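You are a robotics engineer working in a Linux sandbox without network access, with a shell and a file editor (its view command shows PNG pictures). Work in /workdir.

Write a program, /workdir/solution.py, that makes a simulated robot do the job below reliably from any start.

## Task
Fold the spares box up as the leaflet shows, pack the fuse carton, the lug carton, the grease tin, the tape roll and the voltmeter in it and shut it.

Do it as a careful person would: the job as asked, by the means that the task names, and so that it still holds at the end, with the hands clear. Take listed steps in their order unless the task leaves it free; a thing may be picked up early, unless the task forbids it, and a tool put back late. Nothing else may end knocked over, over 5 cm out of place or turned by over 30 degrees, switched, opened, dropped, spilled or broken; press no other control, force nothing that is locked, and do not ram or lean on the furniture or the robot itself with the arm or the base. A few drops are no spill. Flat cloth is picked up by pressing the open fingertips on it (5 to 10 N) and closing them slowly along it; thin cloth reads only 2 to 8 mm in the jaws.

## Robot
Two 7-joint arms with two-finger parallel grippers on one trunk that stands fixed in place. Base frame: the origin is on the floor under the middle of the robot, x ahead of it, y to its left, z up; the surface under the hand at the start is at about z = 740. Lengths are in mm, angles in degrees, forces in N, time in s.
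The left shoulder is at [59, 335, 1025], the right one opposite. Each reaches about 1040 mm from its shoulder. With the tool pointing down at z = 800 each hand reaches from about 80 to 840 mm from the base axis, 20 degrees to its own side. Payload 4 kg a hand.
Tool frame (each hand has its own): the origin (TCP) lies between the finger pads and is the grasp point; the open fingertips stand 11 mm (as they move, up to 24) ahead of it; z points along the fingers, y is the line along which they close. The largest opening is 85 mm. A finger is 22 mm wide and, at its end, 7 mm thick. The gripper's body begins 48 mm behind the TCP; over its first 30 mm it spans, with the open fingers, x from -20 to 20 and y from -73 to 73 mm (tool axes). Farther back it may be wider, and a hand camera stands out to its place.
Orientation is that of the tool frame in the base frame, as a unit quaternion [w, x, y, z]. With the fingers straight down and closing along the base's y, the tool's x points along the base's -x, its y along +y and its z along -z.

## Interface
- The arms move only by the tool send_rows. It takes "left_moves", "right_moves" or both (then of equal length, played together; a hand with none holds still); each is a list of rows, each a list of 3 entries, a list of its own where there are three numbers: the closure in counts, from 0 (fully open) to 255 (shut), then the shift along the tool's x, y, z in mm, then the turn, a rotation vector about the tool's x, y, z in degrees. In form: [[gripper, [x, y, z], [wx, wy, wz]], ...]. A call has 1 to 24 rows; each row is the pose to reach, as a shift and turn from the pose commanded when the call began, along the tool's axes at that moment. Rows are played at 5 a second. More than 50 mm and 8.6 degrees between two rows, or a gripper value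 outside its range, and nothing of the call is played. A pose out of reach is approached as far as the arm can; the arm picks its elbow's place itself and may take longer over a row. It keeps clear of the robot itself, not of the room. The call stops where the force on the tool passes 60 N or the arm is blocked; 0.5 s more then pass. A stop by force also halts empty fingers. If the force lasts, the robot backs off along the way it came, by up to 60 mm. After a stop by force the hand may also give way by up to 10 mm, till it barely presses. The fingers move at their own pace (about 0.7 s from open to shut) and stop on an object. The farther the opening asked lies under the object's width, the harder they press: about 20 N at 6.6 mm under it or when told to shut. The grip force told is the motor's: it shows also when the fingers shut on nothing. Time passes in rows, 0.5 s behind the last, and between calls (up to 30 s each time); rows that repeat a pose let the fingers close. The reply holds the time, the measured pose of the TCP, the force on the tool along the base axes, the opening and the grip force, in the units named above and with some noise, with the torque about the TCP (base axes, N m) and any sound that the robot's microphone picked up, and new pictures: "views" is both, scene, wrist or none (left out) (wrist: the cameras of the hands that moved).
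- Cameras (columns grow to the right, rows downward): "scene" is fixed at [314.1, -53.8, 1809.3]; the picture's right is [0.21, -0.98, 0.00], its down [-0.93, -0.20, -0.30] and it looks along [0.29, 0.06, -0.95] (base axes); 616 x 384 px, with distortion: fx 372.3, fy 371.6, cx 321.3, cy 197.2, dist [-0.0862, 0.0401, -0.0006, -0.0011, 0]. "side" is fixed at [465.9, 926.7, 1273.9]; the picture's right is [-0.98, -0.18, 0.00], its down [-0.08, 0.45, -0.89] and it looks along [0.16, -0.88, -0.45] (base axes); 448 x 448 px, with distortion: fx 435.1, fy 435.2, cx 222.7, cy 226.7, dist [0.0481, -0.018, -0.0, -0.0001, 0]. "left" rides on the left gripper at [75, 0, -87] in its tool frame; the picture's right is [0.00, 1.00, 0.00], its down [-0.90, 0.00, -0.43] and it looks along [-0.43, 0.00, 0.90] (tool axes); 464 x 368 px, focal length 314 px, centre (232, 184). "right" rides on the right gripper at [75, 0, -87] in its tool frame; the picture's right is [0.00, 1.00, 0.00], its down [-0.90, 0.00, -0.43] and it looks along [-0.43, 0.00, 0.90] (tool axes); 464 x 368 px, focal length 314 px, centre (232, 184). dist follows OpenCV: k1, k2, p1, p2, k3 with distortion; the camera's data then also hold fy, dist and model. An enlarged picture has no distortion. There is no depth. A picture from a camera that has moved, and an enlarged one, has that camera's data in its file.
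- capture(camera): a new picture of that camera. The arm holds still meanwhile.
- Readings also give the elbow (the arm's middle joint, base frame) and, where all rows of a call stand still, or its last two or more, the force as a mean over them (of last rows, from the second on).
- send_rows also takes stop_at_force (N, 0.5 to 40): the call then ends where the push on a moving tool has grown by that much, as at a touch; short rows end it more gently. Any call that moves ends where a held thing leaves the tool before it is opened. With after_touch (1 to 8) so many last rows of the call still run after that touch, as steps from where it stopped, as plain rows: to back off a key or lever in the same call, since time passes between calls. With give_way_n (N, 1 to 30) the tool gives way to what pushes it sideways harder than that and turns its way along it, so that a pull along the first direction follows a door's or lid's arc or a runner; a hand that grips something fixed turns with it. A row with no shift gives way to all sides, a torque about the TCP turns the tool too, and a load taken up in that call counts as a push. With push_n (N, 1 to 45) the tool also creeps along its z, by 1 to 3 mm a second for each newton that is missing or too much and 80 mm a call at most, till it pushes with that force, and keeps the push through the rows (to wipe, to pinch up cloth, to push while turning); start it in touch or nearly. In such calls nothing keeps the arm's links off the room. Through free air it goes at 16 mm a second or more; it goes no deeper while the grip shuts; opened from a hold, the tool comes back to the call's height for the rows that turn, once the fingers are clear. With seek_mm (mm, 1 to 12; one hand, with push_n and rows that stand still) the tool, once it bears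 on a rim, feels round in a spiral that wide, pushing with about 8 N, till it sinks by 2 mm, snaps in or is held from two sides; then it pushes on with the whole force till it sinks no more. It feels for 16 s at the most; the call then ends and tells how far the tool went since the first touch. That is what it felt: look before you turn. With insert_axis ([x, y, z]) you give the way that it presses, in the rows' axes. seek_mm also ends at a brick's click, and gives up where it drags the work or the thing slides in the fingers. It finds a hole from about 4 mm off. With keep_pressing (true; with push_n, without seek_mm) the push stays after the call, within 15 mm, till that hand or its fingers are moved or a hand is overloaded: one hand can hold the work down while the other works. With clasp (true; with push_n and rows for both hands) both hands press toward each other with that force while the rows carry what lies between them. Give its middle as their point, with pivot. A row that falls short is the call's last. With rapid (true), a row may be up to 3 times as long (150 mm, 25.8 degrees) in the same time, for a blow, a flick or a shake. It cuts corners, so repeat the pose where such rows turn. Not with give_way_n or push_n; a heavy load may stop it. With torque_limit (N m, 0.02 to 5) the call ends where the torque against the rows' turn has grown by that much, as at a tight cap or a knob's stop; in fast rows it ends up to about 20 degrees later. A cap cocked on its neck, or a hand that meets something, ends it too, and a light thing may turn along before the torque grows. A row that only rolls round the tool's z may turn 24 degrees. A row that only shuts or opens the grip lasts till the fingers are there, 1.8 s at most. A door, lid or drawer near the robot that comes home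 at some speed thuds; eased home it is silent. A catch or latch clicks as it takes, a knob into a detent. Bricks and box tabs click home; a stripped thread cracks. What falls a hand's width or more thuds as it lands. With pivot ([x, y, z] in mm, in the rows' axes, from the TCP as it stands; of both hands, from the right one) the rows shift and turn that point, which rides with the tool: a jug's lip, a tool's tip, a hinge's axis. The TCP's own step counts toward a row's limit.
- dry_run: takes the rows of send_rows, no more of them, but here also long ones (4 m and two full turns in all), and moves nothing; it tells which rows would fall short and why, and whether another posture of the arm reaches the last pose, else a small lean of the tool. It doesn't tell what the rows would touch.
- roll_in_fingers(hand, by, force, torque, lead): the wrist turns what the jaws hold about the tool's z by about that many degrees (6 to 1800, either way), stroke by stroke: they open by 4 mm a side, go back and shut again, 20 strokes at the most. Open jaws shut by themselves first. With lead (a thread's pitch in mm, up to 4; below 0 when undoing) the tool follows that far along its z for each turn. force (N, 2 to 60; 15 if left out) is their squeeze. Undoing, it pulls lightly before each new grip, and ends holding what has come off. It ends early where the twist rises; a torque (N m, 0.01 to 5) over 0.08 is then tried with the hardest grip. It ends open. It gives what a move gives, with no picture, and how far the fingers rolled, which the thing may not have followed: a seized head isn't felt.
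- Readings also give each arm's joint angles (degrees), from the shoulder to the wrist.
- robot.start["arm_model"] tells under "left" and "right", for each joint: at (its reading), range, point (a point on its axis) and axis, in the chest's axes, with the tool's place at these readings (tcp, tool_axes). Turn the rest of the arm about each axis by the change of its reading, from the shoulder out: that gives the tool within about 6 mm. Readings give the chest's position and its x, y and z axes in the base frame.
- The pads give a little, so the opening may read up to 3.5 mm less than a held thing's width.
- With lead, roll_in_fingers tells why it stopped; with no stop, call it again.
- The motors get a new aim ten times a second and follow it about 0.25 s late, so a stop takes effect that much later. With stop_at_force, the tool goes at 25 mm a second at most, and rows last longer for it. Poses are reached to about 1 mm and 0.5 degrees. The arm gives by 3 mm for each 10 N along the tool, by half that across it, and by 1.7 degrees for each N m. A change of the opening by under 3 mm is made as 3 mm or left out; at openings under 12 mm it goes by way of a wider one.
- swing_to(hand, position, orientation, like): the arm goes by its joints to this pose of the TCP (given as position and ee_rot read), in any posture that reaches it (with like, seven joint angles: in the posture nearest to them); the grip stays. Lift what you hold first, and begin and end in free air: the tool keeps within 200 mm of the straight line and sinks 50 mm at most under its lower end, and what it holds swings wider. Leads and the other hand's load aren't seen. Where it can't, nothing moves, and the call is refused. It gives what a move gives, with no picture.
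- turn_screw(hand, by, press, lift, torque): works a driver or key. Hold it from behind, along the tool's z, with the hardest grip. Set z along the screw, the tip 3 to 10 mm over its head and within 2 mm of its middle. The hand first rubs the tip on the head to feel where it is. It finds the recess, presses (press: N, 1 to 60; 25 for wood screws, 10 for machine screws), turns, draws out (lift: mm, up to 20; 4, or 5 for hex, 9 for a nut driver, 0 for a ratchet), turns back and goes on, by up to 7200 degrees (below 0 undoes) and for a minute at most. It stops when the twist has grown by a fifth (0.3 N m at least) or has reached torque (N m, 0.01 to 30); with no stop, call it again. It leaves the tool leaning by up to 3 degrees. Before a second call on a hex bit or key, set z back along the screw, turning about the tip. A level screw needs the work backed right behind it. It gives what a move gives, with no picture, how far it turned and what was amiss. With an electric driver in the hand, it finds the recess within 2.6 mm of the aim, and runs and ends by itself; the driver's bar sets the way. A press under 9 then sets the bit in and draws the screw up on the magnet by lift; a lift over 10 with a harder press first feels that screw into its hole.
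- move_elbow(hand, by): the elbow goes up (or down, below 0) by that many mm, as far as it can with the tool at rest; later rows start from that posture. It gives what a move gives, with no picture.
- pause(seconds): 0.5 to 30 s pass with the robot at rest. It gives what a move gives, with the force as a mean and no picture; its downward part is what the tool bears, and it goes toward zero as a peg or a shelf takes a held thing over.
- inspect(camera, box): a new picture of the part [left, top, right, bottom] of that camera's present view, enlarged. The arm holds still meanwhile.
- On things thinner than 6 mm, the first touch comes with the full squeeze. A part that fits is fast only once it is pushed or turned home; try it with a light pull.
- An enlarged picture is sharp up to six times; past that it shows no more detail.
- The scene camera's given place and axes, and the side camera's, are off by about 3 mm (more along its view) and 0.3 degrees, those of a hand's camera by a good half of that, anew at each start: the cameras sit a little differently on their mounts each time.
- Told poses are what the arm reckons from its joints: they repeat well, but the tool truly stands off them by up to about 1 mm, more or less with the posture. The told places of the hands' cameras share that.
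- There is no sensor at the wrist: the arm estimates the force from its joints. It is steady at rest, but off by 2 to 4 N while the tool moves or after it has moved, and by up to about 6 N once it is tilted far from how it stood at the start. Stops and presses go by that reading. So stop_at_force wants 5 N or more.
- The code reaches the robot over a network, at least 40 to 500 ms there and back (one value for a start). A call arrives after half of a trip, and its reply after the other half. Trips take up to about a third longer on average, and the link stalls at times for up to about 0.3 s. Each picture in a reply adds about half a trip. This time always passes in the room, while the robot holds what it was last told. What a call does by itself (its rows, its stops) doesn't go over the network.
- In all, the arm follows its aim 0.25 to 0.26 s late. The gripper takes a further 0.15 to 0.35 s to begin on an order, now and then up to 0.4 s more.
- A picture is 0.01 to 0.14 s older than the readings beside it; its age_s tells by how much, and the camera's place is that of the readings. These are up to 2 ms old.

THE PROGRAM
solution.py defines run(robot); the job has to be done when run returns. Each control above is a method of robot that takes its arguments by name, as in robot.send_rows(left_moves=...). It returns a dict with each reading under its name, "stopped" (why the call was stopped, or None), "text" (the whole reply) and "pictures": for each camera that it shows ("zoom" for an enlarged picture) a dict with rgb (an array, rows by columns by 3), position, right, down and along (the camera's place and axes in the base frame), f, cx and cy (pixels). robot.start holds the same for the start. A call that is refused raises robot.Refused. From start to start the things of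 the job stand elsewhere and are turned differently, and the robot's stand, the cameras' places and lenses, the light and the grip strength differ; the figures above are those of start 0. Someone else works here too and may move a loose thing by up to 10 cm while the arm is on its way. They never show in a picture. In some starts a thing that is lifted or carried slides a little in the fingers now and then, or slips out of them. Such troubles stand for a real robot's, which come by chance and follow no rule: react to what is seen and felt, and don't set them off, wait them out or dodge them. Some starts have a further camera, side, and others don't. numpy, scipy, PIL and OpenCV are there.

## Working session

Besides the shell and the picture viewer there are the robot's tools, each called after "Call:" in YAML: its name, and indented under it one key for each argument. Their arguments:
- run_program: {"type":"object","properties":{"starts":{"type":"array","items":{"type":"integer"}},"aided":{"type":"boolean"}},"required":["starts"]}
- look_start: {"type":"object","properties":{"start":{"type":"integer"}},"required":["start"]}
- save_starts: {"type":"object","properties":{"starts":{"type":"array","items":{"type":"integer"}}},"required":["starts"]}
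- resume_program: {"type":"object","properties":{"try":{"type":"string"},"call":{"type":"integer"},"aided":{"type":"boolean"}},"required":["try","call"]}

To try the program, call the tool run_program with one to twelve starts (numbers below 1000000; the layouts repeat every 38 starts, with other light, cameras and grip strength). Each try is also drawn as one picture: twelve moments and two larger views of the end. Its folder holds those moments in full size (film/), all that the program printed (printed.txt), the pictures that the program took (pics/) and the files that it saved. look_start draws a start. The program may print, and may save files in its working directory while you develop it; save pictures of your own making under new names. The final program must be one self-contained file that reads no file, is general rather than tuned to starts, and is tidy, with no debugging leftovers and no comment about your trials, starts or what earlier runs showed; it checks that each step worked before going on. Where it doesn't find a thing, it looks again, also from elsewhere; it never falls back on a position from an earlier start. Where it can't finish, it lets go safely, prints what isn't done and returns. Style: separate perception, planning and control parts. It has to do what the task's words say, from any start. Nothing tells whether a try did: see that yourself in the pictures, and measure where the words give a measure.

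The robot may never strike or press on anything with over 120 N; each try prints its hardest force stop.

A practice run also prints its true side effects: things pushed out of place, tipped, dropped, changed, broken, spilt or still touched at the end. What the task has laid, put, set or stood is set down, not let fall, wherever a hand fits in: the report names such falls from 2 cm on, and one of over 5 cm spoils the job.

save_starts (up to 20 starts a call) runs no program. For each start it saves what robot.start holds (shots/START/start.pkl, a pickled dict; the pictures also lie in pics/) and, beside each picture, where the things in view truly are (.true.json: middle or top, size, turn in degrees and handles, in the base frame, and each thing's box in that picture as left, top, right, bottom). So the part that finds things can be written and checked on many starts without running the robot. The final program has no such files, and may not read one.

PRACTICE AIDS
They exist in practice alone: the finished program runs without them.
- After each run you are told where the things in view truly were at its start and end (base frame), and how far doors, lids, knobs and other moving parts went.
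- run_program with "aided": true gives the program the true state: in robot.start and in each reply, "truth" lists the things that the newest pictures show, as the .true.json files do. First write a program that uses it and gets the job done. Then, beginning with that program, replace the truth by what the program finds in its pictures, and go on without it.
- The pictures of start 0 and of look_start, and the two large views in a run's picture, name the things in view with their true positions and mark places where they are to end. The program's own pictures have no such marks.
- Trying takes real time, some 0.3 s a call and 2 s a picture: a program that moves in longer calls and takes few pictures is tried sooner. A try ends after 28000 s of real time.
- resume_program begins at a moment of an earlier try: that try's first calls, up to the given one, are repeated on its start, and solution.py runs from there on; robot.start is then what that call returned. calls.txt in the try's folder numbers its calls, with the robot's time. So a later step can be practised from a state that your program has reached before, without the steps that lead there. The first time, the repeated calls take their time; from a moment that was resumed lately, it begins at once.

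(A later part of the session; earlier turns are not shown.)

View /workdir/tmp/m0.png

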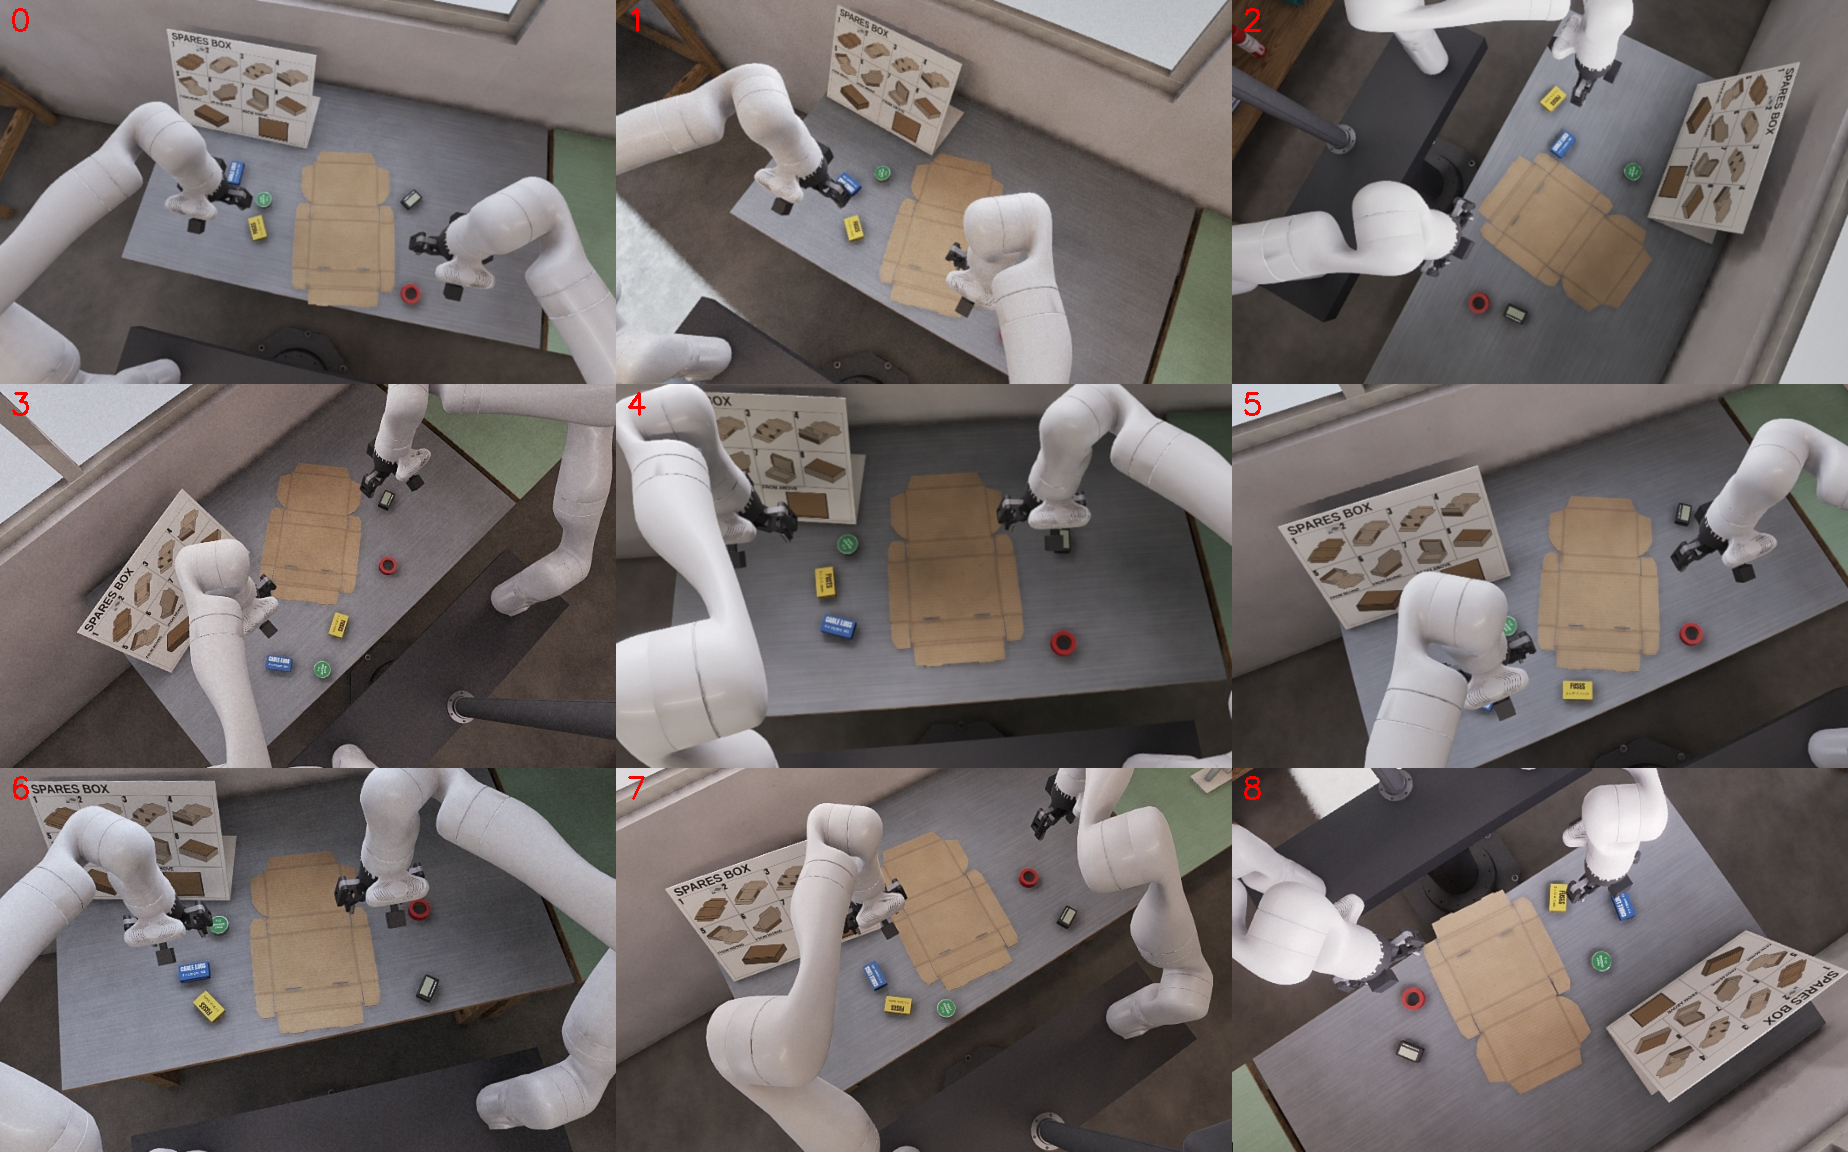

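View /workdir/tmp/m18.png

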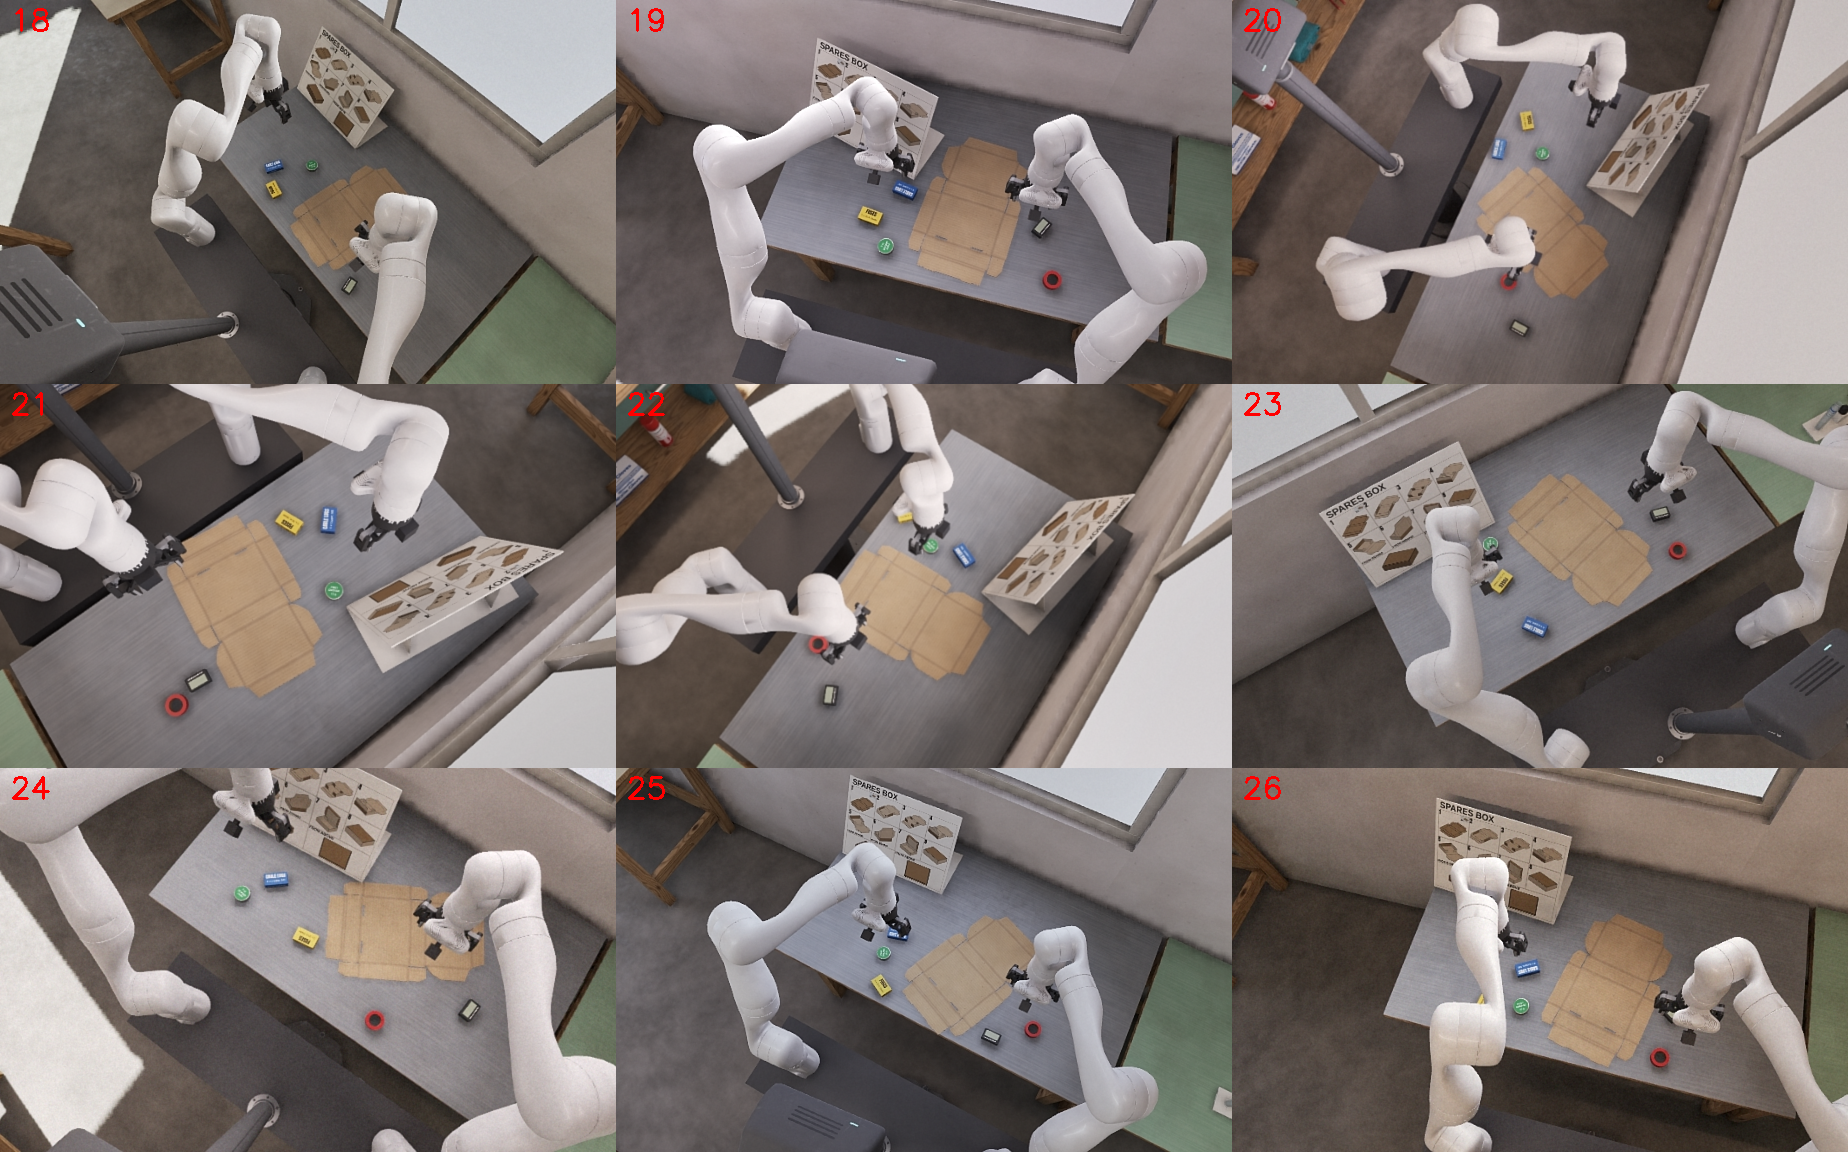

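View /workdir/tmp/m27.png

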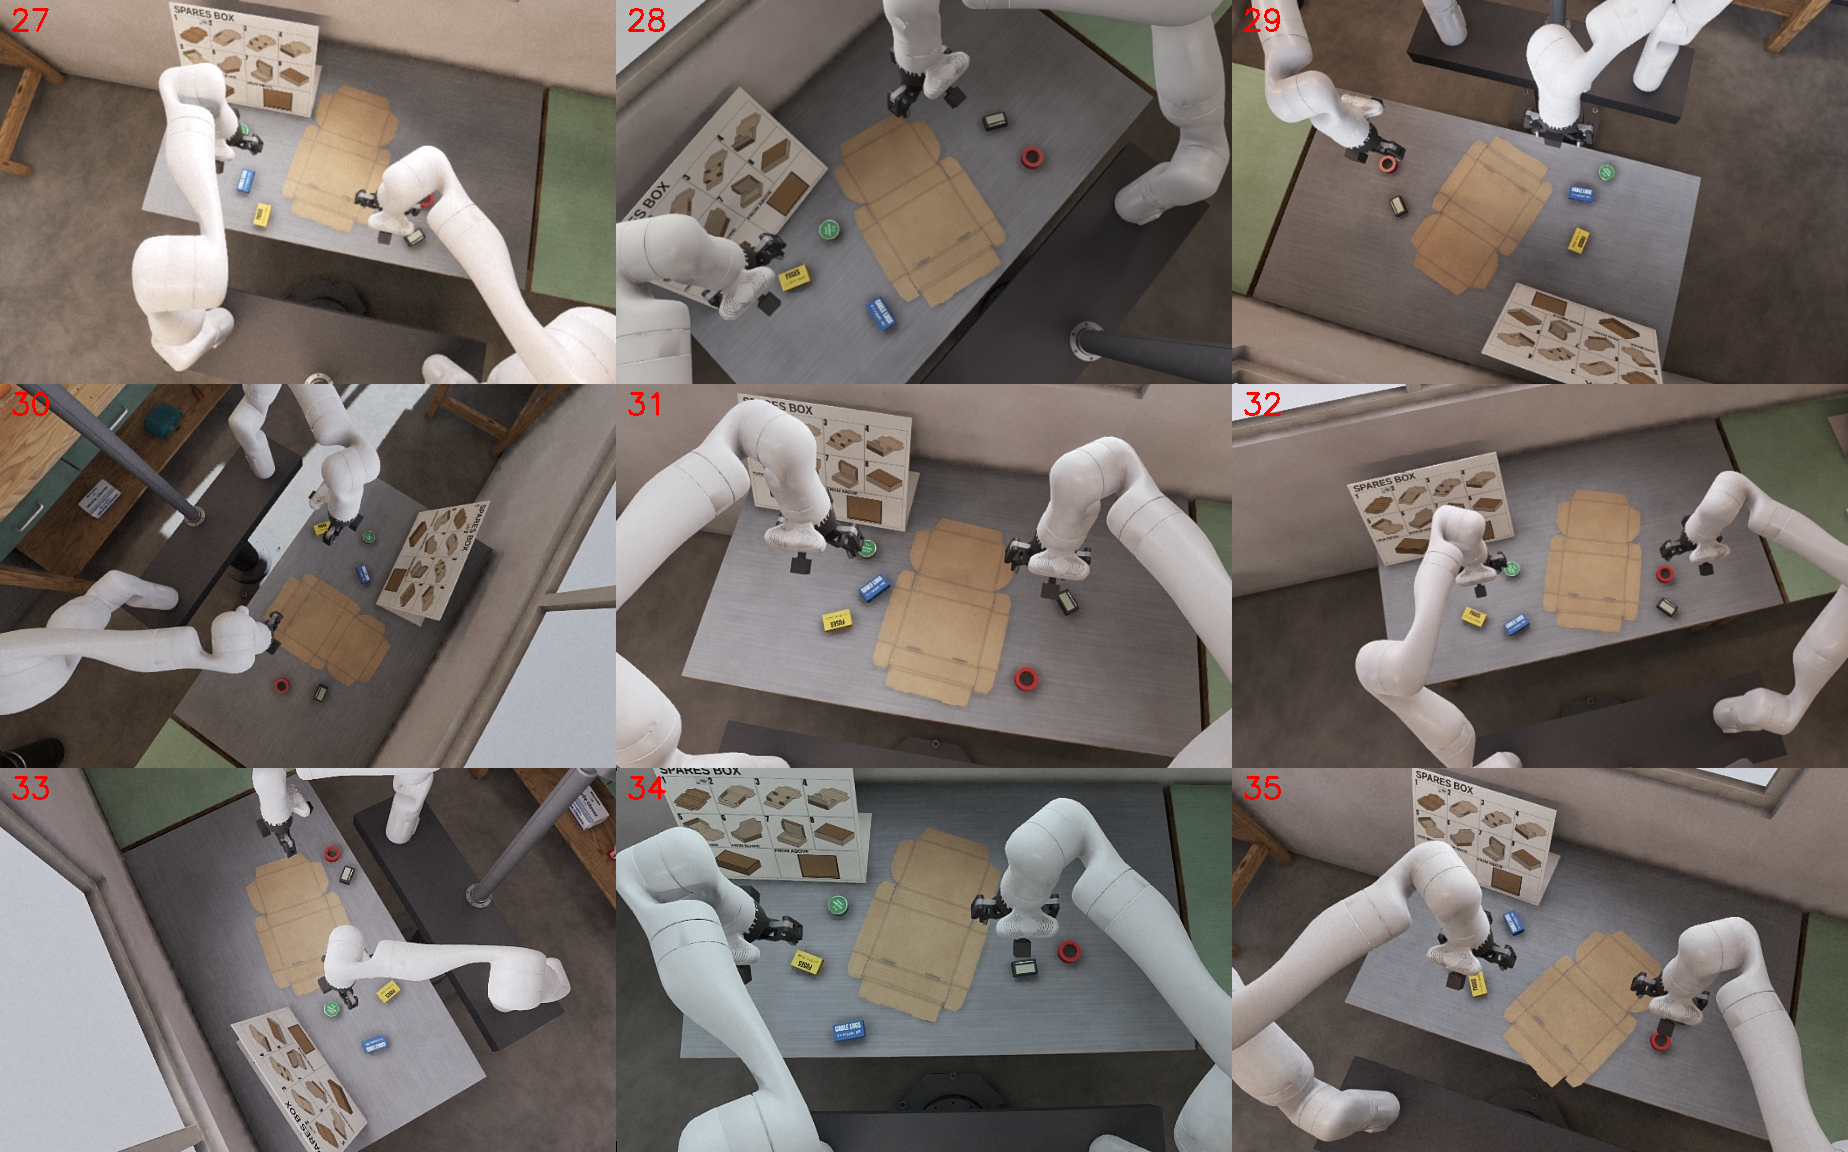

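```bash
cd /workdir && python3 - <<'E'
import json,numpy as np,pickle
parts={}
for i in range(38):
    d={}
    for c in ['scene','left','right','side']:
        try: t=json.load(open(f'/workdir/shots/{i}/pics/000_{c}.true.json'))
        except: continue
        for x in t['things']: d[x['name']]=x
    b=d['spares box']
    c=np.array(d['spares box inside']['top']);
    a=np.radians(b['yaw']); R=np.array([[np.cos(a),np.sin(a),0],[-np.sin(a),np.cos(a),0],[0,0,1]])
    s=pickle.load(open(f'shots/{i}/start.pkl','rb'))
    print(i,b['yaw'],d['spares box inside']['yaw'],[k for k in ['scene','side'] if k in s], s['scene']['position'], round(s['scene']['f']), s['chest position'], s['left_position'], s['right_position'])
    c0=np.array(b['centre'])
    for n,x in d.items():
        if 'pivot' in x:
            parts.setdefault(n,[]).append(np.r_[R@(np.array(x['centre'])-c0),R@(np.array(x['pivot'])-c0),R@np.array(x['axis']),R@(np.array(x['handles'][0])-c0) if 'handles' in x else np.zeros(3),x['now'],x['shut_open']])
    parts.setdefault('inside',[]).append(R@(c-c0))
np.set_printoptions(precision=1,suppress=True,linewidth=200)
for n,v in parts.items():
    v=np.array(v);print(n,len(v),np.median(v,0))
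E
```

```text
Traceback (most recent call last):
  File "<stdin>", line 13, in <module>
KeyError: 'scene'
```

```bash
cd /workdir && cat > tmp/geo.py <<'E'
import json,numpy as np,pickle
parts={}
for i in range(38):
    d={}
    for c in ['scene','left','right','side']:
        try: t=json.load(open(f'/workdir/shots/{i}/pics/000_{c}.true.json'))
        except: continue
        for x in t['things']: d[x['name']]=x
    b=d['spares box']
    c=np.array(d['spares box inside']['top']);
    a=np.radians(b['yaw']); R=np.array([[np.cos(a),np.sin(a),0],[-np.sin(a),np.cos(a),0],[0,0,1]])
    s=pickle.load(open(f'shots/{i}/start.pkl','rb')); P=s['pictures']
    print(i,b['yaw'],[k for k in ['side'] if k in P], P['scene']['position'], round(P['scene']['f']), s['chest position'], s['left_position'], s['right_position'])
    c0=np.array(b['centre'])
    for n,x in d.items():
        if 'pivot' in x:
            parts.setdefault(n,[]).append(np.r_[R@(np.array(x['centre'])-c0),R@(np.array(x['pivot'])-c0),R@np.array(x['axis']),R@(np.array(x['handles'][0])-c0) if 'handles' in x else np.zeros(3),x['now'],x['shut_open']])
    parts.setdefault('inside',[]).append(R@(c-c0))
np.set_printoptions(precision=1,suppress=True,linewidth=200)
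for n,v in parts.items():
    v=np.array(v);print(n,len(v),np.mean(v,0))
E
python3 tmp/geo.py
```

```text
0 -80.0 ['side'] [ 314.1  -53.8 1809.3] 372 [-0.1, -0.1, 1024.9] [500.5, 211.5, 1037.2] [476.7, -260.7, 1070.9]
1 -76.0 ['side'] [ 340.7 -171.9 1781.2] 384 [0.1, -0.1, 1024.6] [508.7, 191.7, 1050.7] [514.1, -173.6, 1033.5]
2 -100.0 ['side'] [ 633.1   -3.1 1825.2] 397 [0.1, 0.1, 1025.0] [532.0, 364.3, 986.3] [455.0, -66.0, 1072.8]
3 -140.0 ['side'] [ 241.6  258.  1878.1] 396 [0.0, 0.1, 1024.7] [480.8, 253.6, 1031.2] [507.8, -193.9, 1015.6]
4 -90.0 ['side'] [ 164.1   89.8 1782.1] 486 [0.0, -0.2, 1024.8] [514.7, 358.3, 1037.6] [529.7, -120.8, 981.2]
5 -116.0 ['side'] [ 303.9  240.1 1785.4] 447 [-0.1, 0.1, 1024.9] [466.4, 278.6, 1046.7] [520.0, -159.3, 1005.8]
6 -95.0 ['side'] [  85.1   56.4 1832.8] 486 [-0.1, 0.1, 1024.9] [483.9, 247.2, 1003.8] [444.7, -116.8, 1065.2]
7 -96.0 ['side'] [ 160.8  180.9 1795.5] 415 [0.2, 0.1, 1024.9] [534.1, 100.6, 991.2] [522.7, -373.9, 979.1]
8 -97.0 ['side'] [ 651.4   26.  1837.7] 460 [-0.1, 0.0, 1024.7] [491.9, 230.0, 985.2] [428.7, -165.0, 1069.5]
9 -140.0 ['side'] [ 502.1   65.7 1936.6] 271 [0.2, -0.0, 1024.9] [484.1, 247.2, 1071.3] [529.7, -121.2, 1029.9]
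10 -66.0 ['side'] [ 257.8 -203.4 2204.1] 486 [-0.1, -0.1, 1024.8] [438.1, 140.3, 1045.6] [502.4, -207.2, 993.8]
11 -92.0 ['side'] [ 373.  -178.2 1794.6] 285 [-0.1, -0.1, 1024.6] [531.5, 115.9, 992.8] [509.6, -311.9, 998.9]
12 -103.0 ['side'] [  91.7   81.2 2163. ] 486 [-0.1, -0.1, 1024.9] [540.2, 318.8, 993.7] [511.0, -185.5, 1011.9]
13 -145.0 ['side'] [  34.7  245.7 2210.8] 486 [-0.1, 0.1, 1024.8] [522.1, 393.7, 1012.7] [376.0, -12.7, 1062.7]
14 -122.0 ['side'] [ 121.2  -75.6 2115. ] 486 [-0.0, 0.0, 1024.7] [512.9, 179.6, 1040.1] [489.7, -237.3, 992.0]
15 -85.0 ['side'] [ 331.1  156.2 1776. ] 478 [0.1, -0.0, 1024.7] [477.3, 259.6, 1025.1] [528.9, -124.5, 998.1]
16 -103.0 ['side'] [ 132.4 -101.6 1805.8] 311 [0.1, -0.0, 1024.7] [477.5, 259.8, 998.9] [443.2, -122.7, 1058.3]
17 -94.0 ['side'] [  39.4  -98.7 2203.5] 486 [0.1, -0.1, 1024.8] [528.5, 127.0, 1028.7] [455.0, -297.8, 1057.1]
18 -95.0 ['side'] [ 224.3 -176.  1844.5] 298 [-0.0, -0.0, 1024.8] [513.5, 393.7, 1036.7] [434.0, -152.5, 1057.7]
19 -95.0 ['side'] [ -14.9  -94.8 2121.4] 486 [-0.1, -0.1, 1024.7] [514.1, 173.7, 979.4] [501.2, -210.4, 1016.1]
20 -114.0 ['side'] [ 637.4 -212.3 2207.2] 436 [-0.0, -0.1, 1024.7] [562.2, 355.7, 983.0] [526.5, -133.1, 993.7]
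21 -97.0 ['side'] [ 736.2   91.9 1821.2] 424 [-0.1, -0.0, 1024.9] [561.5, 386.2, 1016.2] [375.0, -21.9, 1057.9]
22 -88.0 ['side'] [ 744.9 -341.6 2165.8] 486 [0.0, -0.0, 1024.8] [456.9, 52.1, 986.2] [464.4, -283.1, 1057.2]
23 105.0 ['side'] [ 123.7  322.6 2164.9] 486 [-0.2, -0.1, 1024.9] [551.3, 298.5, 980.5] [506.7, -198.2, 1033.3]
24 -149.0 ['side'] [ 180.5  -24.5 1829.4] 385 [-0.0, -0.0, 1024.7] [506.7, 362.9, 1030.7] [533.6, -104.2, 995.2]
25 -113.0 ['side'] [  73.  -140.3 2161.1] 443 [0.2, -0.0, 1024.8] [488.2, 238.1, 1032.5] [507.0, -195.3, 1022.9]
26 -102.0 ['side'] [  69.3  109.8 2119.5] 486 [0.0, 0.0, 1024.9] [510.1, 364.6, 1047.8] [450.2, -94.4, 1050.9]
27 -98.0 ['side'] [ 290.5   64.8 1838.1] 359 [-0.2, 0.0, 1024.9] [531.5, 333.4, 991.0] [457.1, -52.5, 986.5]
28 -106.0 ['side'] [ 243.4  181.3 1792.7] 447 [0.1, 0.1, 1024.8] [520.7, 348.7, 1003.4] [535.4, -90.8, 1023.8]
29 -108.0 ['side'] [ 721.4  199.8 1869.4] 382 [0.2, 0.1, 1024.9] [441.1, 130.3, 1067.8] [556.0, -289.0, 979.6]
30 -90.0 ['side'] [ 626.   -77.4 1808.4] 278 [-0.0, -0.1, 1024.7] [510.9, 185.4, 1035.6] [510.2, -187.3, 1004.2]
31 -96.0 ['side'] [ 152.7  -18.9 1785. ] 448 [-0.1, -0.0, 1024.7] [488.0, 238.2, 1040.8] [519.1, -159.9, 1014.0]
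32 -109.0 ['side'] [ 139.6  180.3 2183.1] 486 [-0.0, -0.1, 1024.8] [562.5, 275.7, 977.9] [484.7, -245.7, 1028.5]
33 172.0 ['side'] [ 688.2  272.1 2150.5] 456 [-0.0, -0.0, 1024.8] [536.1, 87.5, 994.9] [483.7, -341.3, 1014.4]
34 -110.0 ['side'] [ 290.1   54.  1818.5] 461 [0.1, 0.0, 1024.9] [494.5, 346.5, 1049.8] [536.6, -83.4, 1014.5]
35 -118.0 ['side'] [ 221.4  -87.4 1857. ] 410 [0.0, -0.1, 1024.9] [440.9, 131.9, 1081.1] [484.9, -245.4, 1027.3]
36 -70.0 ['side'] [ 716.8   64.2 1824.5] 394 [-0.0, -0.2, 1024.9] [514.5, 358.7, 992.8] [375.1, -29.8, 1043.5]
37 -97.0 ['side'] [ 116.3   -2.4 1823.3] 384 [0.1, 0.1, 1024.8] [489.7, 234.7, 1062.8] [527.1, -132.6, 1011.6]
spares box right front ear 33 [ 124.1  -99.3    0.   124.9  -70.7    0.    -1.    -0.     0.   119.8 -121.5    0.     0.    90.     0. ]
spares box left side 26 [-124.1   -0.4    0.  -101.6   -0.4    0.    -0.     1.     0.     0.     0.     0.     0.    90.     0. ]
spares box left back ear 22 [-124.1   95.8    0.  -124.9   70.3    0.     1.     0.     0.  -115.   114.9    0.     0.    90.     0. ]
spares box right side 37 [124.1   0.1   0.  101.4   0.1   0.    0.   -1.    0.    0.    0.    0.    0.   90.    0. ]
spares box left front ear 29 [-123.8  -99.6    0.  -124.6  -71.     0.    -1.    -0.     0.  -114.6 -121.8    0.     0.    90.     0. ]
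spares box right back ear 37 [123.6  96.3   0.  124.6  70.8   0.    1.    0.    0.  119.5 115.3   0.    0.   90.    0. ]
spares box left lid wing 11 [-114.4  190.8    0.   -97.6  187.9    0.    -0.     1.     0.  -126.6  200.9    0.     0.    90.     0. ]
spares box front wall 27 [ -0.1 -97.    0.   -0.1 -74.2   0.   -1.   -0.    0.    0.    0.    0.    0.   90.    0. ]
spares box wall top 23 [   0.1 -122.8    0.     0.1 -119.3    0.    -1.    -0.     0.     0.     0.     0.     0.    90.     0. ]
inside 38 [-0.   1.5  2. ]
spares box inner wall 19 [   0.2 -148.3    0.     0.  -125.9    0.    -1.    -0.     0.     0.3 -162.5    0.     0.    90.     0. ]
spares box right lid wing 21 [113.8 191.3   0.   96.7 188.4   0.    0.   -1.    0.  125.7 201.4   0.    0.   90.    0. ]
spares box back wall 25 [-0.3 96.8  0.  -0.2 74.   0.   1.   0.   0.   0.   0.   0.   0.  90.   0. ]
spares box lid 14 [ -0.6 188.3   0.   -0.3 119.1   0.    1.    0.    0.    0.    0.    0.    0.   90.    0. ]
spares box lid flap 6 [ -0.8 275.4   0.   -0.7 256.8   0.    1.    0.    0.   -1.  285.9   0.    0.   90.    0. ]
```

```bash
cd /workdir && cat > solution.py <<'E'
import numpy as np, cv2
def run(robot):
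    print(robot.start.get('truth'))
    def sv(n,r,k='zoom'):
        cv2.imwrite(n+'.png',r['pictures'][k]['rgb'][:,:,::-1]); print(n,r['pictures'][k]['rgb'].shape,{a:b for a,b in r['pictures'][k].items() if a!='rgb'})
    sv('leaf',robot.inspect(camera='scene',box=[160,20,330,155]))
    sv('leafa',robot.inspect(camera='scene',box=[165,30,250,105]))
    sv('leafb',robot.inspect(camera='scene',box=[235,45,320,120]))
    sv('leafc',robot.inspect(camera='scene',box=[170,70,255,145]))
    sv('leafd',robot.inspect(camera='scene',box=[230,80,315,155]))
    sv('blank',robot.inspect(camera='scene',box=[260,140,430,320]))
    sv('blanks',robot.inspect(camera='side',box=[140,180,360,300]))
    r=robot.inspect(camera='right',box=[230,0,464,200]); sv('blankr',r); print(r['text'])
E
```

```text
(no output)
```

Call:
run_program:
  starts: [0]
  aided: true

```text
start 0: the program ran to its end; ended at 6 s after 8 calls; force stops 0; side effects: none; picture: runs/003_start0/film.png
truly, at the start (base frame, mm): spares box middle [515.0, -73.0, 741.0], turned -80.0 degrees; fuse carton middle [511.0, 184.0, 749.0], turned 29.0 degrees; spares box inside top [517.0, -72.0, 743.0], turned -80.0 degrees; lug carton middle [663.0, 295.0, 750.0], turned 3.0 degrees; grease tin middle [597.0, 187.0, 749.0], turned 16.0 degrees; tape roll middle [417.0, -280.0, 749.0], turned 30.0 degrees; voltmeter middle [690.0, -243.0, 750.0], turned 143.0 degrees; spares box right front ear middle [438.0, -212.0, 741.0], turned to -0.0 degrees (shut 90.0, open 0.0); spares box left side middle [494.0, 50.0, 741.0], turned to 0.0 degrees (shut 90.0, open 0.0); spares box left back ear middle [589.0, 66.0, 741.0], turned to 0.0 degrees (shut 90.0, open 0.0); spares box right side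 middle [536.0, -195.0, 741.0], turned to 0.0 degrees (shut 90.0, open 0.0); spares box left front ear middle [396.0, 33.0, 741.0], turned to -0.0 degrees (shut 90.0, open 0.0); spares box right back ear middle [631.0, -178.0, 741.0], turned to 0.0 degrees (shut 90.0, open 0.0); spares box left lid wing middle [684.0, 72.0, 741.0], turned to 0.0 degrees (shut 90.0, open 0.0); spares box front wall middle [420.0, -89.0, 741.0], turned to -0.0 degrees (shut 90.0, open 0.0); spares box wall top middle [394.0, -93.0, 741.0], turned to -0.0 degrees (shut 90.0, open 0.0)
truly, at the end (base frame, mm): spares box middle [515.0, -73.0, 741.0], turned -80.0 degrees; fuse carton middle [511.0, 184.0, 749.0], turned 29.0 degrees; spares box inside top [517.0, -72.0, 743.0], turned -80.0 degrees; lug carton middle [663.0, 295.0, 750.0], turned 3.0 degrees; grease tin middle [597.0, 187.0, 749.0], turned 16.0 degrees; tape roll middle [417.0, -280.0, 749.0], turned 30.0 degrees; voltmeter middle [690.0, -243.0, 750.0], turned 143.0 degrees; spares box right front ear middle [438.0, -212.0, 741.0], turned to -0.0 degrees (shut 90.0, open 0.0); spares box left side middle [494.0, 50.0, 741.0], turned to 0.0 degrees (shut 90.0, open 0.0); spares box left back ear middle [589.0, 66.0, 741.0], turned to 0.0 degrees (shut 90.0, open 0.0); spares box right side middle [536.0, -195.0, 741.0], turned to 0.0 degrees (shut 90.0, open 0.0); spares box left front ear middle [396.0, 33.0, 741.0], turned to -0.0 degrees (shut 90.0, open 0.0); spares box right back ear middle [631.0, -178.0, 741.0], turned to 0.0 degrees (shut 90.0, open 0.0); spares box left lid wing middle [684.0, 72.0, 741.0], turned to 0.0 degrees (shut 90.0, open 0.0); spares box front wall middle [420.0, -89.0, 741.0], turned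 to -0.0 degrees (shut 90.0, open 0.0); spares box wall top middle [394.0, -93.0, 741.0], turned to -0.0 degrees (shut 90.0, open 0.0)
truly, parts that move: spares box right front ear turns from 90 (shut) to 0 (open) degrees: -0 at the start, -0 to -0 on the way, -0 at the end; spares box left side turns from 90 (shut) to 0 (open) degrees: 0 at the start, 0 to 0 on the way, 0 at the end; spares box left back ear turns from 90 (shut) to 0 (open) degrees: 0 at the start, 0 to 0 on the way, 0 at the end; spares box right side turns from 90 (shut) to 0 (open) degrees: 0 at the start, 0 to 0 on the way, 0 at the end; spares box left front ear turns from 90 (shut) to 0 (open) degrees: -0 at the start, -0 to -0 on the way, -0 at the end; spares box right back ear turns from 90 (shut) to 0 (open) degrees: 0 at the start, 0 to 0 on the way, 0 at the end; spares box left lid wing turns from 90 (shut) to 0 (open) degrees: 0 at the start, 0 to 0 on the way, 0 at the end; spares box front wall turns from 90 (shut) to 0 (open) degrees: -0 at the start, -0 to -0 on the way, -0 at the end
, 'now': 0.0, 'shut_open': [90.0, 0.0]}, {'name': 'spares box front wall', 'centre': [420.0, -89.0, 741.0], 'moves': 'turns', 'axis': [-0.17, 0.99, 0.0], 'pivot': [442.0, -85.0, 741.0], 'now': -0.0, 'shut_open': [90.0, 0.0]}, {'name': 'spares box wall top', 'centre': [394.0, -93.0, 741.0], 'moves': 'turns', 'axis': [-0.17, 0.99, 0.0], 'pivot': [398.0, -93.0, 741.0], 'now': -0.0, 'shut_open': [90.0, 0.0]}]
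leaf (385, 616, 3) {'position': array([ 314.1,  -53.8, 1809.3]), 'right': array([ 0.2102, -0.9777,  0.    ]), 'down': array([-0.9336, -0.2007, -0.2968]), 'along': array([ 0.2902,  0.0624, -0.9549]), 'f': 1021.4, 'cx': 523.2, 'cy': 501.1, 'age_s': 0.048}
leafa (385, 616, 3) {'position': array([ 314.1,  -53.8, 1809.3]), 'right': array([ 0.2102, -0.9777,  0.    ]), 'down': array([-0.9336, -0.2007, -0.2968]), 'along': array([ 0.2902,  0.0624, -0.9549]), 'f': 1816.4, 'cx': 874.3, 'cy': 839.0, 'age_s': 0.049}
leafb (385, 616, 3) {'position': array([ 314.1,  -53.8, 1809.3]), 'right': array([ 0.2102, -0.9777,  0.    ]), 'down': array([-0.9336, -0.2007, -0.2968]), 'along': array([ 0.2902,  0.0624, -0.9549]), 'f': 1851.4, 'cx': 529.0, 'cy': 770.8, 'age_s': 0.029}
leafc (385, 616, 3) {'position': array([ 314.1,  -53.8, 1809.3]), 'right': array([ 0.2102, -0.9777,  0.    ]), 'down': array([-0.9336, -0.2007, -0.2968]), 'along': array([ 0.2902,  0.0624, -0.9549]), 'f': 1847.3, 'cx': 856.0, 'cy': 645.2, 'age_s': 0.04}
leafd (385, 616, 3) {'position': array([ 314.1,  -53.8, 1809.3]), 'right': array([ 0.2102, -0.9777,  0.    ]), 'down': array([-0.9336, -0.2007, -0.2968]), 'along': array([ 0.2902,  0.0624, -0.9549]), 'f': 1874.9, 'cx': 556.4, 'cy': 598.2, 'age_s': 0.031}
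blank (385, 616, 3) {'position': array([ 314.1,  -53.8, 1809.3]), 'right': array([ 0.2102, -0.9777,  0.    ]), 'down': array([-0.9336, -0.2007, -0.2968]), 'along': array([ 0.2902,  0.0624, -0.9549]), 'f': 783.1, 'cx': 256.7, 'cy': 121.5, 'age_s': 0.032}
blanks (448, 448, 3) {'position': array([ 465.9,  926.7, 1273.9]), 'right': array([-0.9838, -0.1792,  0.    ]), 'down': array([-0.0815,  0.4474, -0.8906]), 'along': array([ 0.1596, -0.8762, -0.4548]), 'f': 889.0, 'cx': 168.5, 'cy': 196.8, 'age_s': 0.047}
blankr (368, 464, 3) {'position': array([ 401.1, -261.2, 1158.7]), 'right': array([2.0e-04, 1.0e+00, 1.3e-03]), 'down': array([ 9.031e-01, -7.000e-04,  4.295e-01]), 'along': array([ 0.4295,  0.0011, -0.9031]), 'f': 578.1, 'cx': 37.1, 'cy': 338.6, 'age_s': 0.054}
1.84 times; it has an f, cx and cy of its own
```

```bash
cd /workdir && ls -R runs/003_start0 | head -50; cd runs/003_start0; cat calls.txt; python3 -c "
import cv2,numpy as np
import glob
d='' 
f=lambda n: cv2.imread(glob.glob('**/'+n+'.png',recursive=True)[0])
cv2.imwrite('/workdir/tmp/a.png',np.vstack([np.hstack([f('leafa'),f('leafb')]),np.hstack([f('leafc'),f('leafd')]),np.hstack([f('leaf'),f('blank')])]))
"
```

```text
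runs/003_start0:
blank.png
blankr.png
blanks.png
calls.txt
film
film.png
leaf.png
leafa.png
leafb.png
leafc.png
leafd.png
pics
printed.txt
solution.py

runs/003_start0/film:
00_0s.png
01_0s.png
02_0s.png
03_6s.png
04_6s.png
05_6s.png
06_6s.png
07_6s.png
08_6s.png
09_6s.png
10_6s.png
11_6s.png

runs/003_start0/pics:
000_left.json
000_left.png
000_right.json
000_right.png
000_scene.json
000_scene.png
000_side.json
000_side.png
001_zoom.json
001_zoom.png
002_zoom.json
002_zoom.png
003_zoom.json
003_zoom.png
004_zoom.json
004_zoom.png
005_zoom.json
005_zoom.png
006_zoom.json
1 0.3 s inspect
2 1.1 s inspect
3 1.8 s inspect
4 2.6 s inspect
5 3.4 s inspect
6 4.1 s inspect
7 4.8 s inspect
8 5.7 s inspect
```

View /workdir/tmp/a.png

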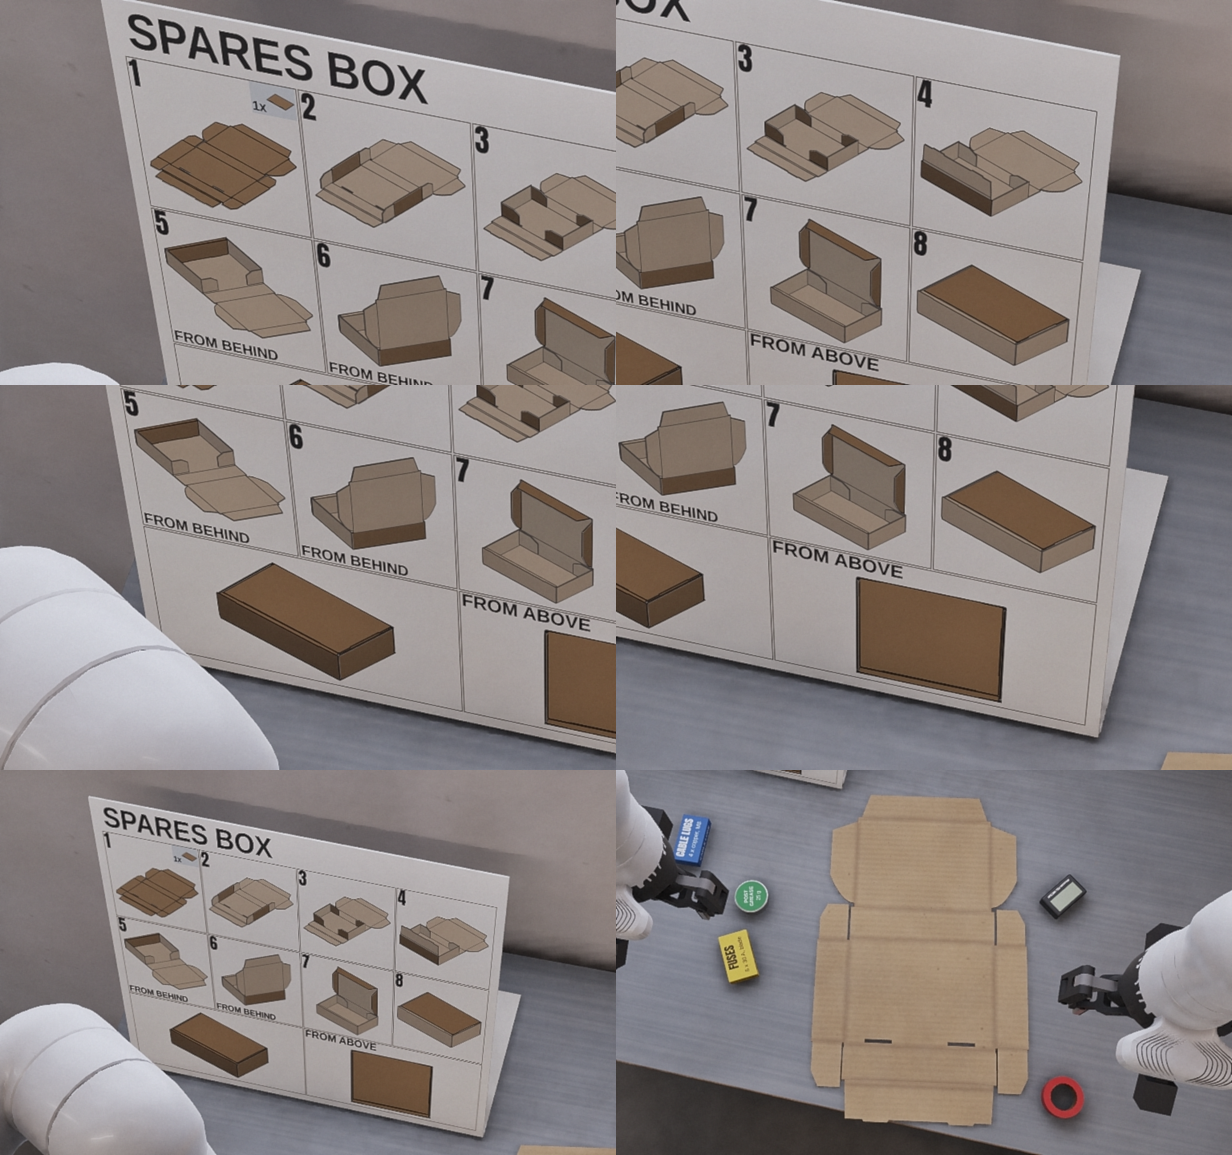

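```bash
mkdir -p /workdir/dev && cd /workdir/dev && cat > lib0.py <<'E'
import numpy as np, cv2, json, pickle
from scipy.spatial.transform import Rotation as Rot
np.set_printoptions(precision=1, suppress=True, linewidth=200)

def unit(v):
    v = np.asarray(v, float); return v / np.linalg.norm(v)
def rot(axis, deg):
    return Rot.from_rotvec(unit(axis) * np.radians(deg)).as_matrix()
def quat2R(q):
    return Rot.from_quat([q[1], q[2], q[3], q[0]]).as_matrix()
def R2quat(R):
    q = Rot.from_matrix(R).as_quat(); return [q[3], q[0], q[1], q[2]]
def frame(z, x):
    z = unit(z); x = np.asarray(x, float); x = unit(x - z * (x @ z))
    return np.column_stack([x, np.cross(z, x), z])
DOWN = frame([0, 0, -1], [-1, 0, 0])

class Rig:
    def __init__(s, robot):
        s.r = robot; s.last = robot.start; s.n = 0
        s.cmd = {}; s.grip = {}
        for h in ('left', 'right'):
            s.sync(h)
            s.grip[h] = 0 if s.last[h + '_opening'] > 80 else 255 if s.last[h + '_opening'] < 5 else int((85 - s.last[h + '_opening']) * 2.7)
        s.truth = {}
        s.note(robot.start)
    def note(s, r):
        s.last = r
        for t in r.get('truth') or []: s.truth[t['name']] = t
    def pose(s, h):
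        return np.array(s.last[h + '_position'], float), quat2R(s.last[h + '_ee_rot'])
    def sync(s, h):
        s.cmd[h] = s.pose(h)
    def force(s, h): return np.array(s.last[h + '_contact_force'])
    def dense(s, ways, mm, deg):
        """ways: {hand: [(p,R,grip)]} equal lengths"""
        cur = {h: (*s.cmd[h], s.grip[h]) for h in ways}
        out = {h: [] for h in ways}
        for i in range(len(next(iter(ways.values())))):
            n = 1; seg = {}
            for h in ways:
                p, R, g = ways[h][i]; p0, R0, g0 = cur[h]
                p = p0 if p is None else np.asarray(p, float); R = R0 if R is None else R; g = g0 if g is None else g
                w = Rot.from_matrix(R0.T @ R).as_rotvec()
                n = max(n, int(np.ceil(np.linalg.norm(p - p0) / mm - 1e-6)), int(np.ceil(np.degrees(np.linalg.norm(w)) / deg - 1e-6)))
                seg[h] = (p0, R0, p, w, g); cur[h] = (p, R, g)
            for h in ways:
                p0, R0, p, w, g = seg[h]
                for k in range(1, n + 1):
                    out[h].append((p0 + (p - p0) * k / n, R0 @ Rot.from_rotvec(w * k / n).as_matrix(), g))
        return out
    def go(s, left=None, right=None, mm=40, deg=8, views=None, log=True, **kw):
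        ways = {h: w for h, w in (('left', left), ('right', right)) if w}
        rows = s.dense(ways, mm, deg)
        N = len(next(iter(rows.values())))
        for a in range(0, N, 24):
            args = {}
            for h in rows:
                p0, R0 = s.cmd[h]
                args[h + '_moves'] = [[int(g), [float(v) for v in R0.T @ (p - p0)], [float(v) for v in np.degrees(Rot.from_matrix(R0.T @ R).as_rotvec())]] for p, R, g in rows[h][a:a + 24]]
            if views and a + 24 >= N: args['views'] = views
            r = s.r.send_rows(**args, **kw); s.n += 1
            s.note(r)
            for h in rows:
                p, R, g = rows[h][a:a + 24][-1]
                s.cmd[h] = (p, R); s.grip[h] = g
                if r['stopped'] or 'push_n' in kw: s.sync(h)
            if log: s.show(rows)
            if r['stopped']: break
        return r
    def show(s, hs):
        r = s.last
        for h in hs:
            p, R = s.pose(h)
            print(f"#{s.n} t={r['time_s']:.1f} {h[0]} p={p} err={p - s.cmd[h][0]} {np.degrees(Rot.from_matrix(s.cmd[h][1].T @ R).magnitude()):.1f} F={s.force(h)} op={r[h + '_opening']} {r['stopped'] or ''} {r.get('sound','')}")
    def pic(s, cam, name=None, box=None):
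        r = s.r.capture(camera=cam) if box is None else s.r.inspect(camera=cam, box=[int(b) for b in box]); s.n += 1
        for t in r.get('truth') or []: s.truth[t['name']] = t
        s.seen = r.get('truth') or []
        p = r['pictures'][cam if box is None else 'zoom']
        if name:
            cv2.imwrite(name + '.png', p['rgb'][:, :, ::-1]); pickle.dump(p, open(name + '.pkl', 'wb'))
        return p
    def angles(s):
        print('   ANG', {t['name'][11:]: t['now'] for t in s.seen if 'now' in t}, [(t['centre'], t['yaw'], t['tilt']) for t in s.seen if t['name'] == 'spares box'])
    def zoom(s, cam, P, rad, name=None):
        c = s.cams[cam] if hasattr(s, 'cams') else s.r.start['pictures'][cam]
        uv = project(c, np.array([P], float))[0]
        d = (np.array(P) - c['position']) @ c['along']; k = rad * c['f'] / d
        H, W = c['rgb'].shape[:2]
        return s.pic(cam, name, [max(0, uv[0] - k), max(0, uv[1] - k * H / W), min(W, uv[0] + k), min(H, uv[1] + k * H / W)])

def project(c, P):
    d = P - c['position']; z = d @ c['along']; x = d @ c['right'] / z; y = d @ c['down'] / z
    if 'dist' in c:
        k1, k2, p1, p2, k3 = c['dist']; r2 = x * x + y * y; k = 1 + k1 * r2 + k2 * r2 ** 2 + k3 * r2 ** 3
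        x, y = x * k + 2 * p1 * x * y + p2 * (r2 + 2 * x * x), y * k + p1 * (r2 + 2 * y * y) + 2 * p2 * x * y
    return np.stack([c['cx'] + c['f'] * x, c['cy'] + c.get('fy', c['f']) * y], -1)

class Box:
    def __init__(s, c, yaw):
        s.c = np.array([c[0], c[1], 740.0]); s.yaw = yaw; s.R = rot([0, 0, 1], yaw)
    def P(s, x, y, z): return s.c + s.R @ np.array([x, y, z], float)
    def V(s, x, y, z): return s.R @ np.array([x, y, z], float)
def truebox(rig):
    t = rig.truth['spares box']; return Box(t['centre'], t['yaw'])
E
cat > e1.py <<'E'
def run(robot):
    g = Rig(robot); B = truebox(g)
    # camera straight down
    Rc = rot([0,1,0], 25.45) @ DOWN
    print(Rc @ np.array([-0.43,0,0.9]))
    def over(P, h):
        cam = np.array([P[0], P[1], 740 + h]); return cam - Rc @ np.array([75,0,-87])
    r = g.go(right=[([450,-420,1050], None, 0)], left=[(over(B.P(0,0,0), 400), Rc, 0)])
    print(r['text']); print(r.keys())
    g.pic('left', 'top0'); g.angles()
    for i,(x,y) in enumerate([(-90,-100),(90,-100),(-90,60),(90,60),(-90,220),(90,220)]):
        g.go(left=[(over(B.P(x,y,0) + [30,0,0], 230), Rc, 0)])
        g.pic('left', f'top{i+1}')
    g.go(left=[(B.P(0,0,80), frame([0,0,-1], B.V(0,-1,0)), 255)])
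    g.zoom('side', B.P(0,0,120), 150, 'grip0')
    g.pic('left','closed')
    r = g.go(left=[(B.P(0,0,15), None, 255)], mm=4, stop_at_force=6)
    print(r['text'])
    r = g.go(left=[(None, None, 255)]*3)
    print(r['text'])
    g.zoom('side', B.P(0,0,30), 80, 'grip1')
    g.go(left=[(B.P(0,0,80), frame([0,0,-1], B.V(-1,0,0)), 255)])
    g.zoom('side', B.P(0,0,120), 150, 'grip2')
    g.zoom('side', B.P(0,0,80), 70, 'grip3')
    g.go(left=[(None,None, 0)]*3)
    g.zoom('side', B.P(0,0,120), 150, 'grip4')
    g.zoom('side', B.P(0,0,250), 300, 'grip5')
E
cat > mk.sh <<'E'
#!/bin/bash
cd /workdir/dev; cat "$@" > ../solution.py
E
chmod +x mk.sh; ./mk.sh lib0.py e1.py
```

```text
(no output)
```

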